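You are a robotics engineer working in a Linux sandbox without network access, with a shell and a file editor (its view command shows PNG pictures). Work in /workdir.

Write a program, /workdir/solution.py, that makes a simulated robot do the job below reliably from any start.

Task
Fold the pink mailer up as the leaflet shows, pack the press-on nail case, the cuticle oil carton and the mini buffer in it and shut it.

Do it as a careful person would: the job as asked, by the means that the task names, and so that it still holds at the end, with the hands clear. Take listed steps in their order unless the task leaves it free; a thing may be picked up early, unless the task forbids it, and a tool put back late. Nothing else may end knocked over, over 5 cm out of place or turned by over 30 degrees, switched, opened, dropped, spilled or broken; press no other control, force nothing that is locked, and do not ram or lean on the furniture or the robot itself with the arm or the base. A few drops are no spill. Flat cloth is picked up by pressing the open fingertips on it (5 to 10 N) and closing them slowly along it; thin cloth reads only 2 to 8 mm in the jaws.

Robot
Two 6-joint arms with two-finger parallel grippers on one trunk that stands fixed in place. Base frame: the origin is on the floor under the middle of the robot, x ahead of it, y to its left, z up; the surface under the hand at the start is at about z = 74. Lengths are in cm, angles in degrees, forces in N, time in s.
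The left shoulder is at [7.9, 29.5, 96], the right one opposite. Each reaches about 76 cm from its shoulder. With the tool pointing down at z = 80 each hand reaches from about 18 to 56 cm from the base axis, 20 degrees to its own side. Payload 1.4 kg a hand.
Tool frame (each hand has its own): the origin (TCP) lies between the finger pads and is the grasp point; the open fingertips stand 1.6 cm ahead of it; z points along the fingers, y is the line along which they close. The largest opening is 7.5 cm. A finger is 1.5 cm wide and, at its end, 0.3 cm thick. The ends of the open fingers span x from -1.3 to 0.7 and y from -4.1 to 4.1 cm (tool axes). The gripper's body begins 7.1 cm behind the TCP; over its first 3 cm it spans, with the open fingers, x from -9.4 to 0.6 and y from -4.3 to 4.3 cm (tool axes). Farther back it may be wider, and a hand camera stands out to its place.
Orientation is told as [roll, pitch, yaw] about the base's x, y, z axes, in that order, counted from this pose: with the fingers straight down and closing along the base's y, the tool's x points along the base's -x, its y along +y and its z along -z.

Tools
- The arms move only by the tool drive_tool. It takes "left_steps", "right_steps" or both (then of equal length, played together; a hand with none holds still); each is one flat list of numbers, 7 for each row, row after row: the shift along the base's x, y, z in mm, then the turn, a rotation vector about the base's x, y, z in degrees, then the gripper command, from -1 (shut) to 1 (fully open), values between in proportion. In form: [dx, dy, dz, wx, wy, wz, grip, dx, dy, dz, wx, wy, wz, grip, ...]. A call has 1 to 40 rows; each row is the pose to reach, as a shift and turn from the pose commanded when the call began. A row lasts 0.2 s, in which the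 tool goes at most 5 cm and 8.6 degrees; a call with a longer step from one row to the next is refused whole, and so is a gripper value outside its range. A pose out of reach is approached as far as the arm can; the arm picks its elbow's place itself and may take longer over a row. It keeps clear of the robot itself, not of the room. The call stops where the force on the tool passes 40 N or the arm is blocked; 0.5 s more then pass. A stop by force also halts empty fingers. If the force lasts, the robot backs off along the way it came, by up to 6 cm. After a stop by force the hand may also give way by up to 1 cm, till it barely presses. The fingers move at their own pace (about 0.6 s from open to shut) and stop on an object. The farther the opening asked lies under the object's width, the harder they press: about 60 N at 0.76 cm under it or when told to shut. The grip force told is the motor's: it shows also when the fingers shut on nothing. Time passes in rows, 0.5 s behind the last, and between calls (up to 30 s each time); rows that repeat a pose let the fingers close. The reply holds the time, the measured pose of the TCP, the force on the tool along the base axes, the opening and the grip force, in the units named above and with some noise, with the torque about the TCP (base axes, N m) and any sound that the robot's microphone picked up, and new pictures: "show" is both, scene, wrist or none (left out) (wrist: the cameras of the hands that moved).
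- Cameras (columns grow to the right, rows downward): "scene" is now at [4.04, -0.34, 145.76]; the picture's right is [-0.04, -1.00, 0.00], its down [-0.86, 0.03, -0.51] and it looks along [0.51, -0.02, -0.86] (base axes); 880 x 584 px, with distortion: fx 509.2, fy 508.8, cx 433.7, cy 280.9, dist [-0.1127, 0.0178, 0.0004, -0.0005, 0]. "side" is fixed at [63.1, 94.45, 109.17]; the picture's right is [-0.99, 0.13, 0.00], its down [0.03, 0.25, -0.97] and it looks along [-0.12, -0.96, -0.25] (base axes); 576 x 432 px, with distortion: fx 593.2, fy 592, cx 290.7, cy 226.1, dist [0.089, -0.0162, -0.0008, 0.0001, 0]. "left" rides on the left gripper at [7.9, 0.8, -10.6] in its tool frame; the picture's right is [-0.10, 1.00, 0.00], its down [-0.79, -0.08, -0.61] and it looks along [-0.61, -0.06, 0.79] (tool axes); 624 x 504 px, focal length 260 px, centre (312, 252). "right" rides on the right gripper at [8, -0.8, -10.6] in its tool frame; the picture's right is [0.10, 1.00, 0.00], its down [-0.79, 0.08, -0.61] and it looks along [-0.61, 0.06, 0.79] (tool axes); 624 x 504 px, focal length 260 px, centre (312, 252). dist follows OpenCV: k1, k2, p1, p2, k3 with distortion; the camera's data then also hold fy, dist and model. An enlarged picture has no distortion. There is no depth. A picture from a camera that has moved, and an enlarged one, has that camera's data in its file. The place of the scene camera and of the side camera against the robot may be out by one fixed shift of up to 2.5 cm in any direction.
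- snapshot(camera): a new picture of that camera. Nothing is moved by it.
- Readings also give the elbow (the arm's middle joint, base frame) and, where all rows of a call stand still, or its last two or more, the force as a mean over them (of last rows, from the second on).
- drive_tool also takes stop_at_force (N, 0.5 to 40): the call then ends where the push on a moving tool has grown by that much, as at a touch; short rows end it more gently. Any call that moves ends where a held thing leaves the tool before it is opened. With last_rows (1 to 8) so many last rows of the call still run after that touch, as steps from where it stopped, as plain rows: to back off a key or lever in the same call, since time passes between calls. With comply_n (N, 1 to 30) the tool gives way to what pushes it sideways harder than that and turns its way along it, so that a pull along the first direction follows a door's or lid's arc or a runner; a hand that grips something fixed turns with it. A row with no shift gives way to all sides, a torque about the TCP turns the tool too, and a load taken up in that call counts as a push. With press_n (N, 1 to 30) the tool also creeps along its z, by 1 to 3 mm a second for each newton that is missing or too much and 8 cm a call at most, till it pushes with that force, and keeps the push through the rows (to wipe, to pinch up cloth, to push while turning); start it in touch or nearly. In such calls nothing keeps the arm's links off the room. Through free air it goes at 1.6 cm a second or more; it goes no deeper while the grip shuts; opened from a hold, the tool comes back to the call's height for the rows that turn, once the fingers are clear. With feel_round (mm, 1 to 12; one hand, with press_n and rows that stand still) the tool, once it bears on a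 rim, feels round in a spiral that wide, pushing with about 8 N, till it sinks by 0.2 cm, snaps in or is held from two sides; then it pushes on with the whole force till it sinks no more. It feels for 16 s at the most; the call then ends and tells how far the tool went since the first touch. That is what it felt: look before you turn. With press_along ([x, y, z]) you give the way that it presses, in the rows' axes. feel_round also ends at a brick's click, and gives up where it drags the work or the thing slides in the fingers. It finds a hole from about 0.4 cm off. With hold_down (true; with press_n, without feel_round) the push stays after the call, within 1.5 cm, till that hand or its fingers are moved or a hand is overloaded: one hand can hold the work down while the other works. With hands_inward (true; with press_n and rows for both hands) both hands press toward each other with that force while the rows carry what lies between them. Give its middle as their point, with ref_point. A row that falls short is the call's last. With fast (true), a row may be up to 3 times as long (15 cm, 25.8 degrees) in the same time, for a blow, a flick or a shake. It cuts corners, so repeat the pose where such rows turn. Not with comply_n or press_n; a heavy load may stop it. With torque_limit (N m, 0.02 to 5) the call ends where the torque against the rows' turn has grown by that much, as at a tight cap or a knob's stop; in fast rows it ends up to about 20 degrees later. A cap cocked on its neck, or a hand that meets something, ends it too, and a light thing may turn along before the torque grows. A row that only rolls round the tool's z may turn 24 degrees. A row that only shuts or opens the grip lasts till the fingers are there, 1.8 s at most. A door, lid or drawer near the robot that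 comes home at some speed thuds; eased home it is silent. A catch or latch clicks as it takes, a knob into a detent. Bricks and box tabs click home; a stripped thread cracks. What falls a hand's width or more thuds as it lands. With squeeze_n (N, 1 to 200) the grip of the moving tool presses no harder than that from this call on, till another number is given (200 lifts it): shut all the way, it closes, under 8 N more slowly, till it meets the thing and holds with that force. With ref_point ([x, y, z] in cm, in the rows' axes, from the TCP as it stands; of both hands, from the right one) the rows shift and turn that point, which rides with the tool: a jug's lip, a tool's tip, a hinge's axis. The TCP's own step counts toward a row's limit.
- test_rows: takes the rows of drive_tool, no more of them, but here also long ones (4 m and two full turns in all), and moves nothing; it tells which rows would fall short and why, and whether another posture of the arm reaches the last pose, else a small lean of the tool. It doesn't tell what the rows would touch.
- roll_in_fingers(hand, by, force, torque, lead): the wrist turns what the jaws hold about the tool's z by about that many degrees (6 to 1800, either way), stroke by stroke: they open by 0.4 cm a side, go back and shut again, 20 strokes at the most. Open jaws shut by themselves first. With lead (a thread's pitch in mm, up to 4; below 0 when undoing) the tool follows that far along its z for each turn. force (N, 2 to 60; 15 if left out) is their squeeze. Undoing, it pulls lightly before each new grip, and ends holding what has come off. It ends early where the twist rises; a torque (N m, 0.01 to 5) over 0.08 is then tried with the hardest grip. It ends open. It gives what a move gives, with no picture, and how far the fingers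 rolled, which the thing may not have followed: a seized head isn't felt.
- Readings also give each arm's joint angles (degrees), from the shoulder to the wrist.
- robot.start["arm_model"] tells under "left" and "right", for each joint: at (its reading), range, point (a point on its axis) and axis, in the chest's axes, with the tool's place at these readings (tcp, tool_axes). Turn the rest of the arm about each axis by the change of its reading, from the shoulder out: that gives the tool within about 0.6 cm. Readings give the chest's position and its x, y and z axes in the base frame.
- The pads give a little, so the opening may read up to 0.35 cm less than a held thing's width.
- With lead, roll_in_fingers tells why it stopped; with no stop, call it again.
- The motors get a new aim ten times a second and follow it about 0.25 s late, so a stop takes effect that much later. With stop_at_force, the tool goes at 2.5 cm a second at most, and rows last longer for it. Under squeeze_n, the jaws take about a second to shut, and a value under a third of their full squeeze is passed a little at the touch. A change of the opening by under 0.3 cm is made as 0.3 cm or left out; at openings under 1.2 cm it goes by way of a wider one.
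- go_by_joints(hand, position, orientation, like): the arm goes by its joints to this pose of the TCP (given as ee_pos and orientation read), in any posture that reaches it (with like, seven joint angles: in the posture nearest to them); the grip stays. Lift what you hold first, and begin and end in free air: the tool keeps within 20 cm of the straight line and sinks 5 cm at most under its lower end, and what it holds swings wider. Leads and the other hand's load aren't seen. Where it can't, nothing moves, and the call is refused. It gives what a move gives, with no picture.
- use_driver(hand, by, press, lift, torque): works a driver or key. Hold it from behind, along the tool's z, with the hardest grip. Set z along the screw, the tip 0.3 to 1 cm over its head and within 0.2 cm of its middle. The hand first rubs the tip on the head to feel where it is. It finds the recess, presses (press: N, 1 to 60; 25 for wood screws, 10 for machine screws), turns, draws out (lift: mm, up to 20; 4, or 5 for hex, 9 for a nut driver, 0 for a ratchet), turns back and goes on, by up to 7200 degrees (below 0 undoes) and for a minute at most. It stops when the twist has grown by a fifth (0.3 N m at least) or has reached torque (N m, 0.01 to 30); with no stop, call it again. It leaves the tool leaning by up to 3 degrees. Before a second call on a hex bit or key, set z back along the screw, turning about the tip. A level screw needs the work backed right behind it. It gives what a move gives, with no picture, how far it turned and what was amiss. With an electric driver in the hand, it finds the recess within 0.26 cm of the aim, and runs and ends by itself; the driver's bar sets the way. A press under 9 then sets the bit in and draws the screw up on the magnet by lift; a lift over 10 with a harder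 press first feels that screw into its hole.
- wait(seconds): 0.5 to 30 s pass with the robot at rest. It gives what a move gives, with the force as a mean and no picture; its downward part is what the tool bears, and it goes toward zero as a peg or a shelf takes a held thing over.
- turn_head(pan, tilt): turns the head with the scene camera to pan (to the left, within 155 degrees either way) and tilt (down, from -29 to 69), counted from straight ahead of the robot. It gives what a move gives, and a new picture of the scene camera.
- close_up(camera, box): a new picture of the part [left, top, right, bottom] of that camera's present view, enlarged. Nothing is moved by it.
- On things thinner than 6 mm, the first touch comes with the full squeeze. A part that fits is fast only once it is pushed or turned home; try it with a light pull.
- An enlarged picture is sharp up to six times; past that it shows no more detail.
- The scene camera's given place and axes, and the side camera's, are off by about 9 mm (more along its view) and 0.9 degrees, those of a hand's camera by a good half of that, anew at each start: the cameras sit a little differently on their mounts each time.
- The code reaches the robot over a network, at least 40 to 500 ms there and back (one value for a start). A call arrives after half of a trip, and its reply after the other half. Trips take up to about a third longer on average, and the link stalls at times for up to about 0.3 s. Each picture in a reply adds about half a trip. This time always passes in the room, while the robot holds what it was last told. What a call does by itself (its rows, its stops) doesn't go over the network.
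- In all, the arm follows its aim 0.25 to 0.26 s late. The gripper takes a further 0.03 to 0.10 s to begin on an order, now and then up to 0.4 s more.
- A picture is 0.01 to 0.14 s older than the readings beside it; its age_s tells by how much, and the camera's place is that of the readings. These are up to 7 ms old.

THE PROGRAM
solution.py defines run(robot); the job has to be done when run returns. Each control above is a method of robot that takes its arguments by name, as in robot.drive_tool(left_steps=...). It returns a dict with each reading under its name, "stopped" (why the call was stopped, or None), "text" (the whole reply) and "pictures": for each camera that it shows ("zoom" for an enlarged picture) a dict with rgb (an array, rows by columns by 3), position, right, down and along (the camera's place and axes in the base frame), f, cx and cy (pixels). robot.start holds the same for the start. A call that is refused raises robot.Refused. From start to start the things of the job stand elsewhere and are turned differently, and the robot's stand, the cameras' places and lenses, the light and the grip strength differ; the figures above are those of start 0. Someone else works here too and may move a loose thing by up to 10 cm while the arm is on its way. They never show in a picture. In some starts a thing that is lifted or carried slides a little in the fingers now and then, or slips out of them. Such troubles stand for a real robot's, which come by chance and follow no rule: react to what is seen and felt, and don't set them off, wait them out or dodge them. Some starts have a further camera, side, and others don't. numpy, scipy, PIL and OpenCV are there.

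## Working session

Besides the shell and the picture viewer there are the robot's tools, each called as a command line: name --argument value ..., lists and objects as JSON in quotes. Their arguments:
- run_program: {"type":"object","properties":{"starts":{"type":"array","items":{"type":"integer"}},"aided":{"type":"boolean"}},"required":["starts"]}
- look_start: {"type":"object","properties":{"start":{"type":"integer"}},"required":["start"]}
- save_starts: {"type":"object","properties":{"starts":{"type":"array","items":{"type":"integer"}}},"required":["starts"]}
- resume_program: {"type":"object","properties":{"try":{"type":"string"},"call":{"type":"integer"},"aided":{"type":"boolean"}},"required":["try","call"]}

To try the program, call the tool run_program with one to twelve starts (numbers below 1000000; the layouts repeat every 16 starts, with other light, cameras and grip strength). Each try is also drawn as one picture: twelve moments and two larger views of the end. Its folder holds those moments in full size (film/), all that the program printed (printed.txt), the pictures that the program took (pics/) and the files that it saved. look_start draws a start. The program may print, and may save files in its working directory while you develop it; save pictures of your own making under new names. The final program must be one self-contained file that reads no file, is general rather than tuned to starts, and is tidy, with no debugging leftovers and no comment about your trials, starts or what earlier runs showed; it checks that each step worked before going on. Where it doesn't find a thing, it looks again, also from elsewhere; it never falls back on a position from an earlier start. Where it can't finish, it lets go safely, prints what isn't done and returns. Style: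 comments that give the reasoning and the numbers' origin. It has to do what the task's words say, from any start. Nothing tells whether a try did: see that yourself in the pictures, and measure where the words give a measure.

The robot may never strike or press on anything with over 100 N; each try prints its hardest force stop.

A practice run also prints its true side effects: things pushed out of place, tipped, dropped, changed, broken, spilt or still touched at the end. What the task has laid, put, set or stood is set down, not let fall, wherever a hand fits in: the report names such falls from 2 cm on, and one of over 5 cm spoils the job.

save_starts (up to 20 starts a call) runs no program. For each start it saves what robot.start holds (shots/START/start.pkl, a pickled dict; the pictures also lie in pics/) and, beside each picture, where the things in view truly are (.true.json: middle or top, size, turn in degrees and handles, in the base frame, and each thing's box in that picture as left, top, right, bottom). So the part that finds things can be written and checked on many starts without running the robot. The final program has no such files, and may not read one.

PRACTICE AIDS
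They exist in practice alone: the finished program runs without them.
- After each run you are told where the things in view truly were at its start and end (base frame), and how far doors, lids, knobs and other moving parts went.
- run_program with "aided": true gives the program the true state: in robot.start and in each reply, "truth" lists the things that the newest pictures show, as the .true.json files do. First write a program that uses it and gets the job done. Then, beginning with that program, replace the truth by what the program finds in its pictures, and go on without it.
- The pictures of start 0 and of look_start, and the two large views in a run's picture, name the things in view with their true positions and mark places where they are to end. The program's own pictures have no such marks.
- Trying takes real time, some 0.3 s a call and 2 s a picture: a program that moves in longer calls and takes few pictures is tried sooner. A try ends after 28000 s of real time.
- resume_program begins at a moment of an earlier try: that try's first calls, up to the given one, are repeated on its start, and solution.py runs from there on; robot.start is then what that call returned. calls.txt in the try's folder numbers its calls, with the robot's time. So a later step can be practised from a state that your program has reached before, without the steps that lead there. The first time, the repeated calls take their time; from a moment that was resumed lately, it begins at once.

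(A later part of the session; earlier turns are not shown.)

```bash
cd /workdir/src; cat a_geo.py c_rig.py d_model.py
```

```text
import re
from collections import namedtuple
from contextlib import suppress
from functools import partial
from itertools import product

import cv2
import numpy as np
from scipy.optimize import least_squares
from scipy.sparse import csgraph, csr_matrix
from scipy.spatial.transform import Rotation

# ---------------------------------------------------------------- geometry (cm, degrees, N)

TABLE = 74.0
UP, ZERO = np.array([0.0, 0.0, 1.0]), np.zeros(3)
HANDS = ('left', 'right')
OTHER = {'left': 'right', 'right': 'left'}


def vec(*a):
    return np.array(a[0] if len(a) == 1 else a, float)


def norm(v):
    return np.linalg.norm(v, axis=-1)


def unit(v):
    return vec(v) / (norm(v)[..., None] + 1e-12)


def dot(a, b):
    return (a * b).sum(-1)


def at_most(v, length):
    return v * min(1, length / (norm(v) + 1e-9))


def cos(deg):
    return np.cos(np.radians(deg))


def sin(deg):
    return np.sin(np.radians(deg))


def atan2(y, x):
    return np.degrees(np.arctan2(y, x))


def wrap(deg, period=360):
    return (deg + period / 2) % period - period / 2


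def spin(w):
    """The rotation matrix of a rotation vector."""
    return Rotation.from_rotvec(w, degrees=True).as_matrix()


def rot(axis, deg):
    return spin(unit(axis) * deg)


def rotvec(R):
    return Rotation.from_matrix(R).as_rotvec(degrees=True)


def axes(z, x):
    """Tool axes with the fingers along z and the camera's side as near to x as can be."""
    z = unit(z)
    x = unit(x - z * dot(x, z)[..., None])
    return np.stack([x, np.cross(z, x), z], -1)


def box_gap(X, low, high):
    """How far points lie outside a box (below 0: inside)."""
    off = np.maximum(low - X, X - high)
    return norm(np.maximum(off, 0)) + np.minimum(off.max(-1), 0)


def project(cam, P):
    P = np.atleast_2d(P) - cam['position']
    depth = P @ cam['along']
    x, y = P @ cam['right'] / depth, P @ cam['down'] / depth
    if 'dist' in cam:
        k1, k2, p1, p2, k3 = cam['dist']
        r = x * x + y * y
        k = 1 + k1 * r + k2 * r * r + k3 * r ** 3
        x, y = x * k + 2 * p1 * x * y + p2 * (r + 2 * x * x), y * k + p1 * (r + 2 * y * y) + 2 * p2 * x * y
    return np.stack([cam['f'] * x + cam['cx'], cam.get('fy', cam['f']) * y + cam['cy']], -1)


class Failed(Exception):
    """A step did not work; the text says which."""


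class Jammed(Failed):
    """The lid would not go past the side walls."""


class OutOfReach(Failed):
    """The robot would not take a hand as far as it was asked."""


# ---------------------------------------------------------------- moving

# Friction stops each joint this far short of its aim (read off aim and arrival in free moves, less a sixth).
SLACK = vec(0.28, 1.15, 0.85, 1.1, 1.0, 0.9)
# How far the joints' readings (degrees) and the head's camera (cm) are usually off, and the noise of a pose that a hand's camera gives.
USUAL_ERROR, SIGHTING_NOISE = vec(0.5, 0.6, 0.5, 2.7, 1.3, 2.5, 1.2, 1.2, 0.8), vec(0.3, 0.3, 0.3, 0.8, 0.8, 0.8)
HARDEST = 24  # N; with the friction in the readings this stays under the robot's stop at 40
# A pose to reach (None keeps the last), the force of the fingertips there, and the mailer as it then is.
Step = namedtuple('Step', 'p R jaws push mailer', defaults=(None, None, None, ZERO, None))


def in_small_steps(steps):
    """The same path with a step about every millimetre."""
    path = [steps[0]]
    for a, b in zip(steps, steps[1:]):
        turn, n = rotvec(b.R @ a.R.T), int(10 * norm(b.p - a.p)) + 1
        path += [Step(a.p + k * (b.p - a.p), spin(k * turn) @ a.R, a.jaws + k * (b.jaws - a.jaws), a.push + k * (b.push - a.push), b.mailer)
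                 for k in np.arange(1, n + 1) / n]
    return path


class Hand:
    """What is known of one hand. Poses are true ones: readings put right by the joints' bias and by what its camera last saw."""

    def __init__(self, name, reading):
        self.name = name
        self.bias, self.shift, self.turn = np.zeros(6), np.zeros(3), np.eye(3)
        self.mounts, self.fixes, self.causes = [], np.zeros((0, 6)), np.zeros((0, 9))
        self.read(reading)
        self.jaws = self.opening
        self.resume()

    def read(self, reading):
        turned = Rotation.from_euler('xyz', reading[self.name + '_orientation'], degrees=True).as_matrix()
        self.raw = vec(reading[self.name + '_ee_pos']), turned @ np.diag([-1.0, 1.0, -1.0])
        self.readings = ik(self.name, *self.raw)[0]
        self.opening = reading[self.name + '_opening']
        self.force = vec(reading[self.name + '_ft_force'])

    def resume(self):
        """After a stop the robot's aim is where the hand is."""
        self.joints, self.heading, self.push = self.readings, np.zeros(6), ZERO

    def check_aim(self):
        """Rows count from the last command, so an error in what that was would last. In free air it shows."""
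        if norm(self.pose[0] - self.aim[0]) > 1:
            self.joints = self.readings

    def pose_at(self, joints):
        p, R = fk(self.name, joints + self.bias)
        return p + self.shift, self.turn @ R

    @property
    def pose(self):
        return self.pose_at(self.readings)

    @property
    def aim(self):
        return self.pose_at(self.joints)

    def errors(self):
        """The joints' bias and the head's offset that best explain all that the camera has shown so far."""
        A, y = self.causes, (self.fixes / SIGHTING_NOISE).ravel()
        return np.split(np.linalg.solve(A.T @ A + np.diag(USUAL_ERROR ** -2), A.T @ y), [6])

    def put_right(self, shift, turn):
        p, R = self.pose[0] + shift, turn @ self.pose[1]
        self.fixes = np.vstack([self.fixes, np.r_[p - self.raw[0], rotvec(R @ self.raw[1].T)]])
        self.causes = np.vstack([self.causes, np.c_[slopes(self.name, self.readings), np.eye(6, 3)] / SIGHTING_NOISE[:, None]])
        self.bias = self.errors()[0]
        expected, Q = fk(self.name, self.readings + self.bias)
        self.shift, self.turn = p - expected, R @ Q.T

    def forget_posture(self):
        """What the bias does not explain holds only near the posture in which it was seen."""
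        self.shift, self.turn = self.errors()[1], np.eye(3)

    def command(self, p, R, push):
        q = ik(self.name, p - self.shift, self.turn.T @ R)[0] - self.bias
        self.heading = np.clip(self.heading + (q - self.joints) / 0.15, -1, 1)
        self.joints, self.push = q, push
        return self.commanded()

    def commanded(self):
        """Each joint is led by its slack and by what it yields to the push, so that the hand keeps its pose."""
        q = self.joints + SLACK * self.heading + give(self.name, self.joints, self.push)
        # Where a wrist joint would pass its limit, the whole hand is shifted instead.
        (p, R), (_, Q) = fk(self.name, q), fk(self.name, np.r_[q[:3], np.clip(q[3:], RANGES[3:, 0] + 2, RANGES[3:, 1] - 2)])
        return p + TIP * (R - Q)[:, 2], Q


class Rig:
    """The robot's calls, and the newest readings."""

    def __init__(self, robot):
        self.robot = robot
        self.hands = {name: Hand(name, robot.start) for name in HANDS}
        self.clicks = 0

    def call(self, name, **args):
        try:
            reply = getattr(self.robot, name)(**args)
        except self.robot.Refused as refusal:
            for hand in self.hands.values():
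                hand.resume()
            raise Failed(f'the robot refused a call: {refusal}') from refusal
        for hand in self.hands.values():
            if hand.name + '_ee_pos' in reply:
                hand.read(reply)
        self.clicks += sum(line.count('click') for line in reply['text'].splitlines() if 'heard' in line)
        return reply

    def picture(self, camera):
        return self.call('snapshot', camera=camera)['pictures'][camera]

    def move(self, name, steps, stride=2.5, rest=0, **options):
        """Drive through steps, by stride cm a row at most; 3.5 N of push count as a centimetre."""
        hand = self.hands[name]
        rows = [(*hand.commanded(), 0, hand.joints, hand.heading, hand.push)]
        for step in steps:
            (p, R), push = hand.aim, hand.push
            shift, turn = (ZERO if step.p is None else step.p - p), (ZERO if step.R is None else rotvec(step.R @ R.T))
            hand.jaws = hand.jaws if step.jaws is None else step.jaws
            n = int(max(norm(shift + (step.push - push) / 3.5) / stride, norm(turn) / 7) - 1e-3) + 1
            for k in np.arange(1, n + 1) / n:
                (a, Ra), (b, Rb) = rows[-1][:2], hand.command(p + shift * k, spin(turn * k) @ R, push + (step.push - push) * k)
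                w = rotvec(Rb @ Ra.T)
                parts = int(max(norm(b - a) / 4.9, norm(w) / 8.5)) + 1
                rows += [(a + (b - a) * j, spin(w * j) @ Ra, hand.jaws, hand.joints, hand.heading, hand.push) for j in np.arange(1, parts + 1) / parts]
        rows += rows[-1:] * rest
        for first in range(0, len(rows) - 1, 40):
            reply = self.drive(name, rows[first:first + 41], **options)
            short = re.search(r'out of reach.*?\(row (\d+): (.*?);', reply['text'])
            if reply['stopped']:
                hand.resume()
                raise Failed(f"the {name} hand stopped: {reply['stopped']}")
            if short:
                p, R, _, hand.joints, hand.heading, hand.push = rows[first + int(short[1]) - 1]
                if 'meet' in short[2]:
                    # Right at the robot's guard the next move might be refused too.
                    away = vec(2, 0, 0) if 'body' in short[2] else vec(0, -2 * MIRROR[name], 0)
                    self.drive(name, [(p, R), (p + away, R, hand.jaws)])
                    hand.joints = hand.joints + ik(name, p + away, R)[0] - ik(name, p, R)[0]
                raise OutOfReach(f'the {name} hand fell short: {short[2]}')

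    def drive(self, name, rows, **options):
        """One call, from the pose in the first row through the poses and openings in the others."""
        p0, R0 = rows[0][:2]
        numbers = [float(v) for p, R, jaws, *_ in rows[1:] for v in (*(10 * (p - p0)), *rotvec(R @ R0.T), np.clip(2 * jaws / WIDE - 1, -1, 1))]
        return self.call('drive_tool', **{name + '_steps': numbers}, **options)

    def go(self, name, p=None, R=None, jaws=None, push=ZERO, **options):
        self.move(name, [Step(p, R, jaws, push)], **options)

    def follow(self, name, steps, pace=1.3, most=4.5, finger=ZERO):
        """Work along a path against a load that is only roughly known. Gives the mailer as far as it was bent.

        The aim gains a pace with each call, but in the direction that the path has where the lagging hand truly is.
        If only one finger works, its side is given, so that the jaws may open or close on the way.
        """
        hand, path = self.hands[name], in_small_steps(steps)
        P = vec([step.p + fingertip(step.R, step.jaws, finger) for step in path])
        along = np.r_[0, np.cumsum(norm(np.diff(P, axis=0)))]
        tangents, i, lag, force, aside = unit(np.gradient(P, axis=0)), 0, 0.0, 0.0, np.zeros(3)
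        while along[-1] - along[i] > 0.25 and lag < most and norm(hand.push) < HARDEST - 0.1:
            k = min(np.searchsorted(along, along[i] + pace), len(P) - 1)
            soft, ahead = compliance(name, ik(name, path[k].p, path[k].R)[0]), tangents[k]
            # The arm is far stiffer in some directions, so the push that would undo a lag is kept within 30 degrees of the path.
            way = np.linalg.solve(soft, ahead)
            way = ahead + at_most(way / (way @ ahead) - ahead, 0.58)
            push = at_most(path[k].push + force * way + at_most(np.linalg.solve(soft, aside), 8), HARDEST)
            try:
                self.move(name, [path[k]._replace(push=push)], stride=0.7)
            except OutOfReach:
                lag = most
            tip = hand.pose[0] + fingertip(hand.pose[1], hand.opening, finger)
            i += np.argmin(norm(P[i:k + 25] - tip))
            behind = max(along[k] - along[i], 0.3) if k == len(P) - 1 else along[k] - along[i]
            lag, force, aside = lag + behind, force + behind / (ahead @ soft @ way), aside + 0.6 * (P[i] - tip)
            aside = at_most(aside - tangents[i] * (aside @ tangents[i]), 2.5)
        return path[i].mailer

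    def settle(self, name, step, within=0.2, tries=2):
        """Add what the hand still lacks of a pose to its aim. More than friction explains is a touch, and is left."""
        hand = self.hands[name]
        for _ in range(tries):
            p, R = hand.pose
            error = rotvec(step.R @ R.T)
            if norm(step.p - p) > 1.3 or (norm(step.p - p) < within and norm(error) < 2.5):
                break
            self.go(name, hand.aim[0] + 0.9 * (step.p - p), spin(0.7 * error) @ hand.aim[1], push=hand.push)


# ---------------------------------------------------------------- the mailer

CARD = 0.3


def blank():
    """Panel -> (parent, a point of its crease, the way out from it, outline), measured on the flat blank.

    u runs to the right and v to the back, from the middle of the base.
    """
    def box(u0, u1, v0, v1):
        return [(u0, v0), (u1, v0), (u1, v1), (u0, v1)]
    tuck = [(-8.17, 23.6), (8.17, 23.6), (8.17, 27.3), (7.5, 28.65), (6.1, 29.3), (-6.1, 29.3), (-7.5, 28.65), (-8.17, 27.3)]
    ear = [(9.5, 6.1), (14.95, 6.1), (14.95, 10.3), (12.35, 11.75), (9.5, 11.75)]
    wing = [(8.73 + 5.27 * k, 12.4 + 5.0 * k ** 1.8) for k in np.linspace(0, 1, 6)] + [(14, 21.1), (8.73, 23)]
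    inner = [(16.82, -5.6), (22.85, -5.3), (22.85, 5.3), (16.82, 5.6)]
    panels = {'base': (None, (0, 0), (1, 0), box(-9.82, 9.82, -5.9, 5.9)),
              'front': ('base', (0, -5.9), (0, -1), box(-9.48, 9.48, -12.2, -5.9)),
              'back': ('base', (0, 5.9), (0, 1), box(-9.48, 9.48, 5.9, 12.2)),
              'lid': ('back', (0, 12.2), (0, 1), box(-8.73, 8.73, 12.2, 23.6)),
              'tuck': ('lid', (0, 23.6), (0, 1), tuck)}
    for side, s in (('R', 1), ('L', -1)):
        for name, parent, crease, outline in (('fear', 'front', 9.5, [(u, -v) for u, v in ear]), ('bear', 'back', 9.5, ear),
                                              ('wing', 'lid', 8.73, wing), ('outer', 'base', 9.82, box(9.82, 16.12, -5.9, 5.9)),
                                              ('top', 'outer' + side, 16.12, box(16.12, 16.82, -5.6, 5.6)),
                                              ('inner', 'top' + side, 16.82, inner)):
            panels[name + side] = parent, (s * crease, 0), (s, 0), [(s * u, v) for u, v in outline]
    return panels


def half_planes(outline):
    """Inward normals and offsets of a convex outline's sides."""
    P = vec(outline)
    N = unit((np.roll(P, -1, 0) - P)[:, ::-1] * (-1, 1))
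    N *= np.sign(dot(P.mean(0) - P, N))[:, None]
    return N.T, dot(P, N)


PANELS = blank()
SIDES = {name: half_planes(panel[3]) for name, panel in PANELS.items()}
SIGN = {'R': 1, 'L': -1}


def wall_creases(side):
    return [name + side for name in ('outer', 'top', 'inner')]


def springs_back_to(bend):
    """The angle at which a crease rests after it was bent this far (a line through measured pairs)."""
    return 0.62 * max(bend - 14, 0)


def bend_for(rest):
    return rest / 0.62 + 14


def crease_torque(length, bend, rest=0):
    """N cm that hold a crease of this length at an angle (from the hands' lag): elastic near its rest, then nearly even."""
    return length * (1.1 + 0.006 * bend) * min(1, (bend - rest) / (bend_for(abs(rest)) - abs(rest)))


class Mailer:
    """The middle and turn of the base, and the angle of every crease; the base's is how far it is rocked back."""

    name = 'pink mailer'

    def __init__(self, centre, yaw, **angles):
        self.centre, self.yaw = vec(centre[0], centre[1], TABLE), yaw
        self.pose = np.r_[self.centre[:2], yaw]
        self.angle = {name: float(angles.get(name, 0)) for name in PANELS}
        self.R = rot(UP, yaw)
        self.u, self.v = self.R[:, 0], self.R[:, 1]
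        rocked = self.R @ rot((-1, 0, 0), self.angle['base'])
        self.frames = {'base': (rocked, self.at(0, 5.9, CARD / 2) - 5.9 * rocked[:, 1])}

    def but(self, **angles):
        return Mailer(self.centre, self.yaw, **{**self.angle, **angles})

    def stands(self, side):
        """Whether a side wall is rolled in. One that is not held by its tabs springs much farther open."""
        outer, top, inner = (self.angle[name] for name in wall_creases(side))
        return outer > 75 and top + inner > 140

    def settled(self):
        """A crease that seems to be open by less than can be measured lies flat, and a side wall squares all that it holds."""
        square = [name for side in SIGN if self.stands(side) for name in (*wall_creases(side), 'fear' + side, 'bear' + side, 'front', 'back')]
        return self.but(**{**{name: 0 for name, angle in self.angle.items() if abs(angle) < 7}, **dict.fromkeys(square, 90)})

    def moved(self, centre, yaw):
        return Mailer(centre, yaw, **self.angle)

    def at(self, u, v, z=0.0):
        return self.centre + self.R @ vec(u, v, z)

    def local(self, p):
        return (p - self.centre) @ self.R

    def frame(self, name):
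        """Turn and shift that take a panel from the flat blank to where it is."""
        if name not in self.frames:
            parent, crease, out, _ = PANELS[name]
            R, t = self.frame(parent)
            Q = R @ rot((out[1], -out[0], 0), self.angle[name])
            self.frames[name] = Q, t + (R - Q) @ vec(*crease, 0)
        return self.frames[name]

    def on(self, name, uv, over=0.0):
        """Where points of the blank are, so far over the middle of the card."""
        R, t = self.frame(name)
        return t + vec(uv) @ R[:, :2].T + over * R[:, 2]

    def across(self, name):
        """The way from a panel's crease to its free edge, and the way that it faces."""
        R = self.frame(name)[0]
        return R @ vec(*PANELS[name][2], 0), R[:, 2]

    def crease(self, name):
        """A point of a panel's crease, the way out from it on the flat, and the way that the panel first rises."""
        parent, point, out, _ = PANELS[name]
        R = self.frame(parent)[0]
        return self.on(parent, point), R @ vec(*out, 0), R[:, 2]

    def outline(self, name):
        return self.on(name, PANELS[name][3])

    def shapes(self):
        return [self.outline(name) for name in PANELS]

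    def rims(self):
        return np.concatenate([P + k * (np.roll(P, 1, 0) - P) for P in self.shapes() for k in (0, .25, .5, .75)])

    def beside(self, name, X):
        """How far points lie outside a panel's outline (below 0: inside), and how far over its middle."""
        R, t = self.frame(name)
        L, (N, offset) = (X - t) @ R, SIDES[name]
        return (offset - L[..., :2] @ N).max(-1), L[..., 2]

    def gap(self, name, X):
        outside, over = self.beside(name, X)
        return np.hypot(np.maximum(outside, 0), over) - CARD / 2
```

```bash
cd /workdir/src; cat i_bench.py z_debug.py
```

```text
# ---------------------------------------------------------------- keeping track

GAZES = ((-3, 60), (-25, 62), (22, 58), (-3, 45))  # pan and tilt; the first shows all that the hands can reach


class Eyes:
    """The head's camera tells where things are. A hand's camera tells where that hand is among them."""

    def __init__(self, robot):
        self.rig, self.space = Rig(robot), Space()
        self.hands = self.rig.hands
        self.mailer = self.wood = self.gaze = self.head = None
        self.head_turn, self.head_shift = np.eye(3), np.zeros(3)
        self.woods = {name: wood_colour(View(robot.start['pictures'][name])) for name in HANDS}

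    def balls(self, name, pad=0.0):
        hand = self.hands[name]
        X, r, _ = body(name, *hand.pose, hand.opening)
        return X, r + pad

    def head_view(self, around=None, gaze=None):
        """The whole scene in a direction, or a close-up around some points."""
        if around is None:
            picture = self.rig.picture('scene') if gaze == self.gaze else self.rig.call('turn_head', pan=gaze[0], tilt=gaze[1])['pictures']['scene']
        else:
            px, size = project(self.head, around), self.head['rgb'].shape[1::-1]
            box = *np.clip(px.min(0) - 30, 0, np.subtract(size, 60)), *np.clip(px.max(0) + 30, 60, size)
            picture = self.rig.call('close_up', camera='scene', box=[int(a) for a in box])['pictures']['zoom']
        view = View(picture, None, [ball for name in HANDS for ball in zip(*self.balls(name, 1.0))])
        view.turn, view.shift = self.head_turn, self.head_shift
        plate = [(CHEST[1][0] + 0.3, y, CHEST[1][2]) for y in range(-45, 46, 5)] + [(0, y, CHEST[1][2]) for y in (45, -45)]
        cv2.fillPoly(view.blind, [np.int32(project(view.camera, vec(plate)))], 1)
        if around is None:
            self.gaze, self.head = gaze, view.camera
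        return view

    def hand_view(self, name, load=()):
        hand, picture = self.hands[name], self.rig.picture(name)
        p, R = hand.raw
        if hand.opening > 6 and len(hand.mounts) < 7:
            hand.mounts += [d for d in [mount_error(picture, p, R, hand.opening)] if d is not None]
        place, turn = picture['position'] + R @ np.median(hand.mounts or [np.zeros(3)], 0), hand.pose[1] @ R.T
        picture = {**picture, 'position': hand.pose[0] + turn @ (place - p), **{k: turn @ picture[k] for k in ('right', 'down', 'along')}}
        own = list(zip(*self.balls(name, 0.45)))[:len(BALLS) - 4]
        own += [(hand.pose[0] + hand.pose[1] @ point + UP, 1.8) for point in load]
        view = View(picture, hand.pose[0], own + list(zip(*self.balls(OTHER[name], 1.3))))
        # Many pictures show little but the mailer, so a camera keeps the most wooden colour that it has seen.
        self.woods[name] = min(self.woods[name], wood_colour(view), key=lambda wood: 2 * wood[0] - wood[1])
        return view

    def search(self, thing, view=None):
        """Find a thing near its last place or anywhere, turning the head if need be. Gives it and the view."""
        for gaze in GAZES:
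            view = view or self.head_view(gaze=gaze)
            self.wood = self.wood or wood_colour(view)
            for radius, turn in ((13, 36), (42, 180)):
                found, score = find(view, self.wood, thing, radius, turn)
                if score > (0.36 if thing.name == CASE else 0.45) + 0.2 * (turn < 180):
                    return found, view
            view = None
        raise Failed(f'the {thing.name} is not to be seen')

    def make_out(self, view, mailer, creases):
        """Fit the mailer closely. If it has another shape than was thought, the rough search may have put it wrong."""
        shapes = [with_angles(self.mailer, [(name, angle)]) for name, spread in creases.items() for angle in likely_angles(mailer, name, spread, 25)]
        found = [find(view, self.wood, state, 18, 48) for state in [mailer] + shapes]
        mailer = found[np.argmax([score + 0.04 * (k == 0) for k, (_, score) in enumerate(found)])][0]
        close = self.head_view(mailer.rims())
        mailer = refine([close], fit(close, mailer, place=1, yaw=3, **doubts(mailer, 5, **creases))[0], **creases)
        mailer, share = fit(close, mailer, place=0.3, yaw=1, reach=1, **doubts(mailer, 3))
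        if share < 0.55:
            raise Failed('the mailer does not look as it should')
        return mailer

    def take_stock(self, **creases):
        """Find mailer, tray and table afresh. The head's camera is put where, on average, it agrees with the hands."""
        fixes = np.vstack([hand.fixes for hand in self.hands.values()])
        offset = fixes.sum(0) / max(len(fixes), 1) * (1, 1, 0, 0, 0, 0)
        self.head_shift = self.head_shift - offset[:3]
        for hand in self.hands.values():
            hand.fixes, hand.shift = hand.fixes - offset, hand.shift - offset[:3]
        mailer, view = self.search(self.mailer or Mailer((45, -5), 0))
        if self.mailer is None:
            # The flat blank's size and shape tell the camera's height and tilt.
            mailer = fit(view, mailer, turn=0.6, shift=1.5, place=9, yaw=9)[0]
            self.head_turn, self.head_shift = view.turn, view.shift
        else:
            mailer = self.make_out(view, mailer, creases)
        self.mailer, tray = mailer.settled(), self.search(self.space.things.get(TRAY) or Thing(TRAY, vec(55, 5, TABLE), 0), view)[0]
        self.space.things[TRAY], self.space.table = tray, self.space.table or Table(view, self.wood, mailer, tray)
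        self.space.table.map.middle -= offset[:3]

    def register(self, name, view, **creases):
        """Fit a hand's view to the mailer. If that takes more than a hand is ever off, the mailer has been moved."""
        def guesses():
            yield np.eye(3), ZERO, 1
            seen = find(view, self.woods[name], self.mailer, 6, 12)[0]
            turn = rot(UP, self.mailer.yaw - seen.yaw)
            yield turn, self.mailer.centre - view.pivot - turn @ (seen.centre - view.pivot), 1
            for shift in (ZERO, *1.5 * arm_plane(np.arange(0, 360, 90))[0]):
                yield np.eye(3), shift, 1.4
        fits, hand = [], self.hands[name]
        for view.turn, view.shift, doubt in guesses():
            mailer, found = fit(view, self.mailer, turn=2.5 * doubt, shift=0.7 * doubt, reach=2.5 * doubt, **doubts(self.mailer, 2.5, **creases))
            fits.append((agreement(view, mailer), found, mailer, view.turn, view.shift))
            view.turn, view.shift = np.eye(3), ZERO
            if found > (0.8 if len(hand.fixes) else 0.9):
                break
        _, found, mailer, view.turn, view.shift = max(fits, key=lambda result: result[0])
        if found < 0.5 or norm(hand.shift + view.shift) > (3.5 if len(hand.fixes) > 4 else 5.5):
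            raise Failed(f'the {name} hand does not see the mailer where it was')
        return mailer

    def put_right(self, name, view):
        self.hands[name].put_right(view.shift, view.turn)
        self.space.bias[name] = self.hands[name].bias

    def look(self, name, **creases):
        """Put a hand's pose right by what its camera shows of the mailer, and the creases that it is to work on."""
        view = self.hand_view(name, self.space.loads.get(name, ()))
        self.mailer = self.register(name, view, **creases).settled()
        self.put_right(name, view)
        return view

    def measure(self, name, **creases):
        """See with two cameras what has become of the creases that a hand has worked on."""
        head, view = self.head_view(self.mailer.rims()), self.hand_view(name)
        mailer, found = fit(head, self.mailer, place=0.7, yaw=2.5, **creases)
        if found > 0.6:
            self.mailer = self.mailer.moved(mailer.centre, mailer.yaw)
        mailer = refine([head, view], self.register(name, view, **creases), **creases)
        self.mailer = fit(view, mailer, turn=1, shift=0.3, reach=1, **doubts(mailer, 2.5))[0].settled()
        self.put_right(name, view)


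class Bench(Eyes):
    """Both hands at the mailer: getting about, holding it, and sliding it to where they can work on it."""

    held = None

    def travel(self, name, p, R, jaws=None):
        """Go to a pose through free air. With no jaws given, the grip stays as it is."""
        hand = self.hands[name]
        if norm(p - hand.aim[0]) > 15 or norm(rotvec(R @ hand.aim[1].T)) > 45:
            hand.forget_posture()
        slim = None if jaws is None else min(jaws, hand.jaws)
        for _ in range(2):
            poses, room = self.space.route(name, hand.aim, (p, R), hand.opening if slim is None else slim, self.mailer, self.balls(OTHER[name]))
            if room > -0.3:
                self.rig.move(name, [Step(*pose, slim) for pose in poses] + [Step(jaws=jaws)], stride=3.5)
                hand.check_aim()
                return
            if not self.held or self.held.hand == name:
                self.park(OTHER[name])
        raise Failed(f'the {name} hand found no free way')

    def park(self, name):
        hand = self.hands[name]
        if norm(hand.aim[0] - PARKED[name][0]) > 6:
            if self.mailer:
                poses, _ = self.space.route(name, hand.aim, PARKED[name], hand.jaws, self.mailer, self.balls(OTHER[name]))
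            else:
                poses = zip(*fk(name, np.linspace(hand.joints, ik(name, *PARKED[name])[0], 12)))
            self.rig.move(name, [Step(*pose) for pose in poses] + [Step(jaws=WIDE)], stride=3.5, squeeze_n=200)
            hand.check_aim()

    def survey(self, **creases):
        self.let_go()
        for name in sorted(HANDS, key=lambda name: -self.hands[name].pose[0][2]):
            self.park(name)
        self.take_stock(**creases)

    def approach(self, plan):
        """Bring a hand to the first step of a plan. Its jaws stay open until its camera's mount is known."""
        step = plan.steps(self.mailer)[0]
        self.travel(plan.hand, step.p, step.R, WIDE if len(self.hands[plan.hand].mounts) < 3 else step.jaws)

    def touch_down(self, name, over, pressing):
        """Meet a surface at 2 cm a second, for a faster touch is a blow, and then press."""
        self.rig.move(name, [over])
        self.rig.move(name, [pressing._replace(push=-6 * UP)], stride=0.4)
        self.rig.move(name, [pressing], stride=0.8)

    def feel(self, name, level, most):
        """A fingertip that presses on something tells its own height better than the camera does."""
        hand = self.hands[name]
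        p, R = hand.pose
        error = level - (p + fingertip(R, hand.opening, -UP) - corner_drop(R))[2]
        hand.shift = hand.shift + np.clip(error, -most, most) * UP
        return error

    def grip(self, plan, name):
        """Close on a panel. Gives the rest of the plan's steps for the spot and the turn at which the jaws did close."""
        rig, hand, steps = self.rig, self.hands[plan.hand], plan.steps(self.mailer)
        rig.move(hand.name, steps[:2], stride=1.5)
        rig.settle(hand.name, steps[1])
        rig.go(hand.name, jaws=0)
        (p, R), (Q, t) = hand.pose, steps[2].mailer.frame(name)
        if norm(p - steps[1].p) > 2 or hand.opening < CARD / 3:
            raise Failed('the jaws did not get over the card')
        return list(plan.way.steps(self.mailer, Q.T @ R, ((p + TIP * R[:, 2] - t) @ Q)[:2]))[2:]

    def hold(self, plan, look=True):
        self.approach(plan)
        if not plan.way.pinched:
            if look:
                self.look(plan.hand)
            steps = plan.steps(self.mailer)
            self.touch_down(plan.hand, *steps[1:3])
            self.rig.move(plan.hand, steps[3:], stride=1.5)
        else:
            self.look(plan.hand, **{plan.way.pinched: 4})
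            steps = self.grip(plan, plan.way.pinched)
            self.rig.move(plan.hand, steps[1:], stride=1.0)
        self.held, self.mailer = plan, steps[-1].mailer

    def lean_back(self, angle):
        """The hand that holds a back ear turns the back wall to an angle."""
        hand, by = self.hands[self.held.hand], angle - self.mailer.angle['back']
        (p, R), Q, pivot = hand.aim, rot(self.mailer.u, by), self.mailer.crease('back')[0]
        self.rig.go(hand.name, pivot + Q @ (p - pivot), Q @ R, push=hand.push, stride=1)
        self.mailer = self.mailer.but(back=angle)

    def let_go(self):
        if self.held:
            if self.held.way is AT_EAR and not self.mailer.stands('L'):
                self.lean_back(64)  # where it would spring to
            name, pinched, self.held = self.held.hand, self.held.way.pinched, None
            p, R = self.hands[name].pose
            if pinched:
                self.rig.move(name, [Step(p, R), Step(jaws=3)], rest=3)
                self.rig.go(name, p - 6 * R[:, 2])
            else:
                self.rig.move(name, [Step(p + 0.5 * UP, R), Step(p + 4 * UP)])

    def back_off(self):
        """Whatever the hands were about: ease the push, open the jaws, and draw the fingers out along their length."""
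        holder, self.held, self.space.loads = self.held and self.held.hand, None, {}
        for name in sorted(HANDS, key=lambda name: name == holder):
            hand = self.hands[name]
            if self.mailer and hand.pose[0][2] < TABLE + 26:
                # Bent card springs back and takes the soft hand along, so the aim follows it twice.
                for step in (lambda p, R: Step(), Step, Step, lambda p, R: Step(jaws=WIDE if p[2] > TABLE + 9 else max(hand.opening + 1, 3), push=hand.push),
                             lambda p, R: Step(p - 7 * R[:, 2]), lambda p, R: Step(p + 3 * UP)):
                    with suppress(Failed):
                        self.rig.move(name, [step(*hand.pose)], stride=1.2, rest=2)

    def plan(self, ways, holds):
        plan = choose(self.space, self.mailer, ways, holds, self.held)
        if not plan or plan.room < 0:
            raise Failed('the hands have no room')
        return plan

    def prepare(self, ways, holds):
        """Choose how to do a piece of work, hold the mailer for it, and bring the working hand over its start."""
        plan = self.plan(ways, holds)
        old, new = self.held, plan.hold
        if not (old and new and (old.way, old.i, old.hand) == (new.way, new.i, new.hand)):
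            self.let_go()
            self.park(plan.hand if new else OTHER[plan.hand])
            if new:
                self.hold(new)
        self.approach(plan)
        return plan

    def stand(self, home, works, inertia=0.5):
        """Slide the mailer to a place near home where the hands have room for these works, unless it is at one."""
        for inertia in (inertia, 1.2):
            goal = best_stand(self.space, self.mailer, home, works, inertia)[1]
            for near in (0.8, 2, 3):
                if apart(goal.pose, self.mailer.pose) > near:
                    plan = plan_slide(self.space, self.mailer, goal)
                    self.let_go()
                    self.park(OTHER[plan.hand])
                    self.hold(plan)
                    self.survey()
            if goal is self.mailer:
                return


import pickle, time, zlib, base64, traceback, builtins
np.set_printoptions(precision=1, suppress=True, linewidth=200)
RESUME=None; STOP_AT=None; MAX_TIME=9000; K0=None; WATCH=None
SHORT={'fw':'front','bw':'back','lfe':'fearL','rfe':'fearR','lbe':'bearL','rbe':'bearR','low':'outerL','row':'outerR','lwt':'topL','rwt':'topR','liw':'innerL','riw':'innerR','l':'lid','llw':'wingL','rlw':'wingR','tf':'tuck'}
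LOG=open('log.txt','w',buffering=1)
def print(*a): builtins.print(' '.join(' '.join(map(str,a)).split()).replace('[ ','[').replace('. ',' ').replace('.]',']').replace(' ]',']'),file=LOG)
class Spy:
    def __init__(s,robot):
        s._r=robot; s.n=0; s.T={}; s.start=robot.start; s.Refused=robot.Refused; s.take(robot.start); s.t=0
    def take(s,r):
        for t in r.get('truth',[]): s.T[t['name']]=t
        s.t=r.get('t',0) or s.__dict__.get('t',0)
    def __getattr__(s,k):
        f=getattr(s._r,k)
        def call(**kw):
            s.n+=1; r=f(**kw); s.take(r)
            ex=' / '.join(l for l in r['text'].split('\n') if not l.startswith(('t:','left_','right_','chest','head pan','left joints allow','right joints allow','picture','truth','stops so far')) and l.strip())
            if ex and k=='drive_tool': print(' >>',s.n,ex[:150])
            return r
        return call
def holds_table():
    return {**{k:v for k,v in globals().items() if isinstance(v,Way)},**{k+n:w for k,v in globals().items() if isinstance(v,dict) and k.isupper() for n,w in v.items() if isinstance(w,Way)}}
def enc(o):
    if isinstance(o,Way): return ('#way',[k for k,v in holds_table().items() if v is o][0])
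    if type(o).__name__ in ('Hand','Space','Table','Map','Thing','Mailer','Plan'): return ('#obj',type(o).__name__,enc(o.__dict__))
    if isinstance(o,dict): return {k:enc(v) for k,v in o.items()}
    if isinstance(o,np.ndarray) and o.size>9999: return ('#zero',o.shape) if o.ndim==3 else o.round(1).clip(-30,30)
    return o
def dec(o):
    if isinstance(o,dict): return {k:dec(v) for k,v in o.items()}
    if isinstance(o,tuple) and o and isinstance(o[0],str):
        if o[0]=='#way': return holds_table()[o[1]]
        if o[0]=='#zero': return np.zeros(o[1],np.uint8)
        if o[0]=='#obj': c=globals()[o[1]]; x=c.__new__(c); x.__dict__.update(dec(o[2])); return x.but() if o[1]=='Mailer' else x
    return o
class Quit(Exception): pass
class J(Job):
    def __init__(s,robot):
        st=pickle.loads(zlib.decompress(base64.b64decode(RESUME))) if RESUME and robot.start.get('t',1)>0 else None
        if st: robot.start.update({h+k:v for h in HANDS for k,v in (('_ee_pos',(30,0,90)),('_orientation',(0,0,0)),('_opening',0),('_ft_force',(0,0,0))) if h+k not in robot.start})
        if st: robot.start['pictures']={h:dict(rgb=np.full((99,99,3),128,np.uint8),position=vec(50,0,130),along=-UP,right=vec(0,-1,0),down=vec(-1,0,0),f=50,cx=50,cy=50) for h in HANDS}
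        s.spy=Spy(robot); super().__init__(s.spy); s.marks={}; s.old={}; s.t0=time.time(); s.k=0; s.k0=0
        if st:
            s.spy.n=st['n']; s.spy.T={**st['T'],**s.spy.T}; s.k0=K0 or st['k']; d=dec(st['job'])
            for h in HANDS:
                H=s.hands[h]; H.__dict__.update(d['hands'][h].__dict__)
                if len(H.causes)!=6*len(H.fixes): H.fixes=H.fixes[:0]; H.readings=ik(h,*H.raw)[0]
            s.space.__dict__.update(d['space'].__dict__); s.__dict__.update({k:v for k,v in d.items() if k not in ('hands','space')})
            if s.mailer: s.old=dict(s.mailer.angle)
        f0=s.rig.follow
        def follow(name,steps,*a,**kw):
            n=s.spy.n; M=f0(name,steps,*a,**kw); k=[k for k in PANELS if abs(steps[0].mailer.angle[k]-steps[-1].mailer.angle[k])>1]
            if s.spy.T: s.rig.picture(name)
            print(f' {n}-{s.spy.n} follow',*[f'{c} {M.angle[c]:.0f}/{s.true().angle[c]:.0f}' for c in k],s.hands[name].force@M.R,s.changes()); return M
        s.rig.follow=follow; m0=s.rig.move; TR=open('trace.txt','w',buffering=1)
        def move(name,steps,*a,**kw):
            try: m0(name,steps,*a,**kw)
            finally:
                h,M=s.hands[name],s.mailer; ex=''
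                if WATCH and WATCH(s,name): s.rig.picture(name); ex=s.changes()
                if M: builtins.print(' '.join(f"{s.spy.n} {name[0]} tip{M.local(h.pose[0]+TIP*h.pose[1][:,2])} lag{(h.aim[0]-h.pose[0])@M.R} {(rotvec(h.aim[1]@h.pose[1].T)@M.R).round()} push{(h.push@M.R).round()} F{(h.force@M.R).round()} o{h.opening} {ex}".split()).replace('[ ','[').replace('. ',' ').replace('.]',']').replace(' ]',']'),file=TR)
        s.rig.move=move
    def true(s):
        T=s.spy.T
        if not T: return s.mailer
        m=T['pink mailer']
        return Mailer(m['centre'],m['yaw'],**{SHORT[''.join(w[0] for w in n.split()[2:])]:t['now'] for n,t in T.items() if 'now' in t and n.startswith('pink mailer')})
    def changes(s):
        M=s.true(); now={**M.angle,'x':M.centre[0]*3,'y':M.centre[1]*3,'yaw':M.yaw}; d={k:v for k,v in now.items() if abs(v-s.old.get(k,0))>2}; s.old.update(d); t=s.spy.T and s.spy.T['pink mailer']['tilt']
        return '{'+' '.join([f'{k}={v/3:.1f}' if k in 'xy' else f'{k}={v:.0f}' for k,v in d.items()]+[f'TILT {t}']*bool(t))+'}' if d or t else ''
    def errors(s,creases=()):
        T,M=s.true(),s.mailer; e=M.centre-T.centre
        return ' '.join([f'{k}~{M.angle[k]:.0f}/{T.angle[k]:.0f}' for k in PANELS if k in creases or abs(M.angle[k]-T.angle[k])>6]+[f'd{e[:2]}{wrap(M.yaw-T.yaw):.0f}',s.changes()])
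    def draw(s,view,M,tag=''):
        im=view.rgb[...,::-1].copy(); im[view.blind>0]=im[view.blind>0]*.7
        i,X,px,N,rim,*_=view.edges(M)
        for p,r in zip(px,rim): cv2.circle(im,tuple(np.int32(p*16)),20,(0,140,0) if r else (200,0,0),-1,cv2.LINE_AA,4)
        for t in s.space.things.values():
            if (unit(t.corners()-view.camera['position'])@view.camera['along']).min()>.3:
                for p in project(view.camera,t.corners()): cv2.circle(im,tuple(np.int32(p*16)),30,(0,0,255),-1,cv2.LINE_AA,4)
        cv2.imwrite(f'fit{s.spy.n:04d}{tag}.jpg',im)
    def keep(s,view,tag):
        pickle.dump(dict(cam={k:v for k,v in view.given.items() if k!='rgb'},jpg=cv2.imencode('.jpg',view.rgb[...,::-1],[1,97])[1],blind=np.packbits(view.blind>0),pivot=view.pivot,turn=view.turn,shift=view.shift,
            M=enc(s.mailer),T=s.spy.T,wood=s.wood),open(f'view{s.spy.n:04d}{tag}.pkl','wb')); s.views[tag[0]=='h']=view; return view
    views={}
    def hand_view(s,name,*a): return s.keep(super().hand_view(name,*a),name[0])
    def head_view(s,*a,**k): return s.keep(super().head_view(*a,**k),'h')
    def seen(s,f,name,creases):
        h=s.hands[name]; a=h.pose[0]
        try: return getattr(super(),f)(name,**creases)
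        finally:
            s.draw(s.views[0],s.mailer)
            if f=='measure': s.draw(s.views[1],s.mailer,'h')
            print(f' {s.spy.n} {f} {name[0]} by{norm(h.pose[0]-a):.1f} {h.pose[0]-h.raw[0]}{rotvec(h.pose[1]@h.raw[1].T).round()}',s.errors(creases))
    def look(s,name,**creases): return s.seen('look',name,creases)
    def measure(s,name,**creases): s.seen('measure',name,creases)
    def take_stock(s,**creases):
        super().take_stock(**creases); s.draw(s.views[1],s.mailer,'h'); print(f' {s.spy.n} stock',s.errors(creases))
    def tell(s,t):
        T=s.spy.T; n=t.name
        return f"{n.split()[-1]}{s.mailer.local(t.centre)}{wrap(t.yaw-s.mailer.yaw,180):.0f}"+(f" true{s.true().local(T[n]['centre']-t.size*UP/2)}{wrap(T[n]['yaw']-s.true().yaw,180):.0f} t{T[n]['tilt']}" if n in T else '')
    def find_goods(s):
        super().find_goods(); s.draw(s.views[1],s.mailer,'h'); print(f' {s.spy.n} goods',*map(s.tell,s.space.things.values()))
    def look_in(s,name):
        try: t=super().look_in(name); print(f' {s.spy.n} look_in',s.tell(t),name in s.packed); return t
        finally: s.draw(s.views[0],s.mailer)
    def in_hand(s,name,thing,*a):
        r=super().in_hand(name,thing,*a); print(f' {s.spy.n} in_hand',(r.centre-thing.centre)@thing.R); return r
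    def look_at(s,name,thing,radius):
        h=s.hands[name]; a=h.shift; r=super().look_at(name,thing,radius); print(f' {s.spy.n} look_at {r} by{norm(h.shift-a):.1f} {h.shift}{rotvec(h.turn).round()}'); return r
    def feel(s,name,level,most):
        e=super().feel(name,level,most); print(f' {s.spy.n} feel {e:.2f}'); return e
    def grip(s,plan,name):
        r=super().grip(plan,name); print(f' {s.spy.n} grip {name} {s.hands[plan.hand].opening}'); return r
    def plan(s,ways,holds):
        plan=super().plan(ways,holds); M=s.mailer
        def say(pl):
            R=M.R.T@pl.steps(M)[-1].R; return f'{pl.hand[0]} {pl.way.spot[pl.i]} z{R[:,2]} x{R[:,0]}'
        print(f'{s.spy.n} PLAN {plan.way.steps.__qualname__.split(".")[0]} {plan.room:.1f}',say(plan),'| '+say(plan.hold) if plan.hold else ''); return plan
    def finish(s,stage):
        s.k+=1
        if s.k<s.k0: return []
        if STOP_AT and STOP_AT in stage[0][0]: s.mark(stage[0][0]); raise Quit
        return super().finish(stage)
    def attempt(s,text,work,creases):
        s.mark(text)
        if time.time()-s.t0>MAX_TIME: raise Quit
        super().attempt(text,work,creases)
    def mark(s,tag):
        job={k:v for k,v in s.__dict__.items() if k not in ('spy','rig','marks','old','t0','k','k0')}
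        s.marks[s.spy.n]=base64.b64encode(zlib.compress(pickle.dumps(dict(n=s.spy.n,T=s.spy.T,k=s.k,job=enc(job)))))
        pickle.dump(s.marks,open('state.pkl','wb')); print(f'== {s.spy.n} {tag} ({time.time()-s.t0:.0f}s, t={s.spy.t:.0f})'); s.last=tag
def run(robot):
    j=J(robot)
    try: j.do()
    except Quit: pass
    except Exception: print('CRASH',traceback.format_exc()[-700:])
    builtins.print(open('log.txt').read().splitlines()[-1][-300:])
```

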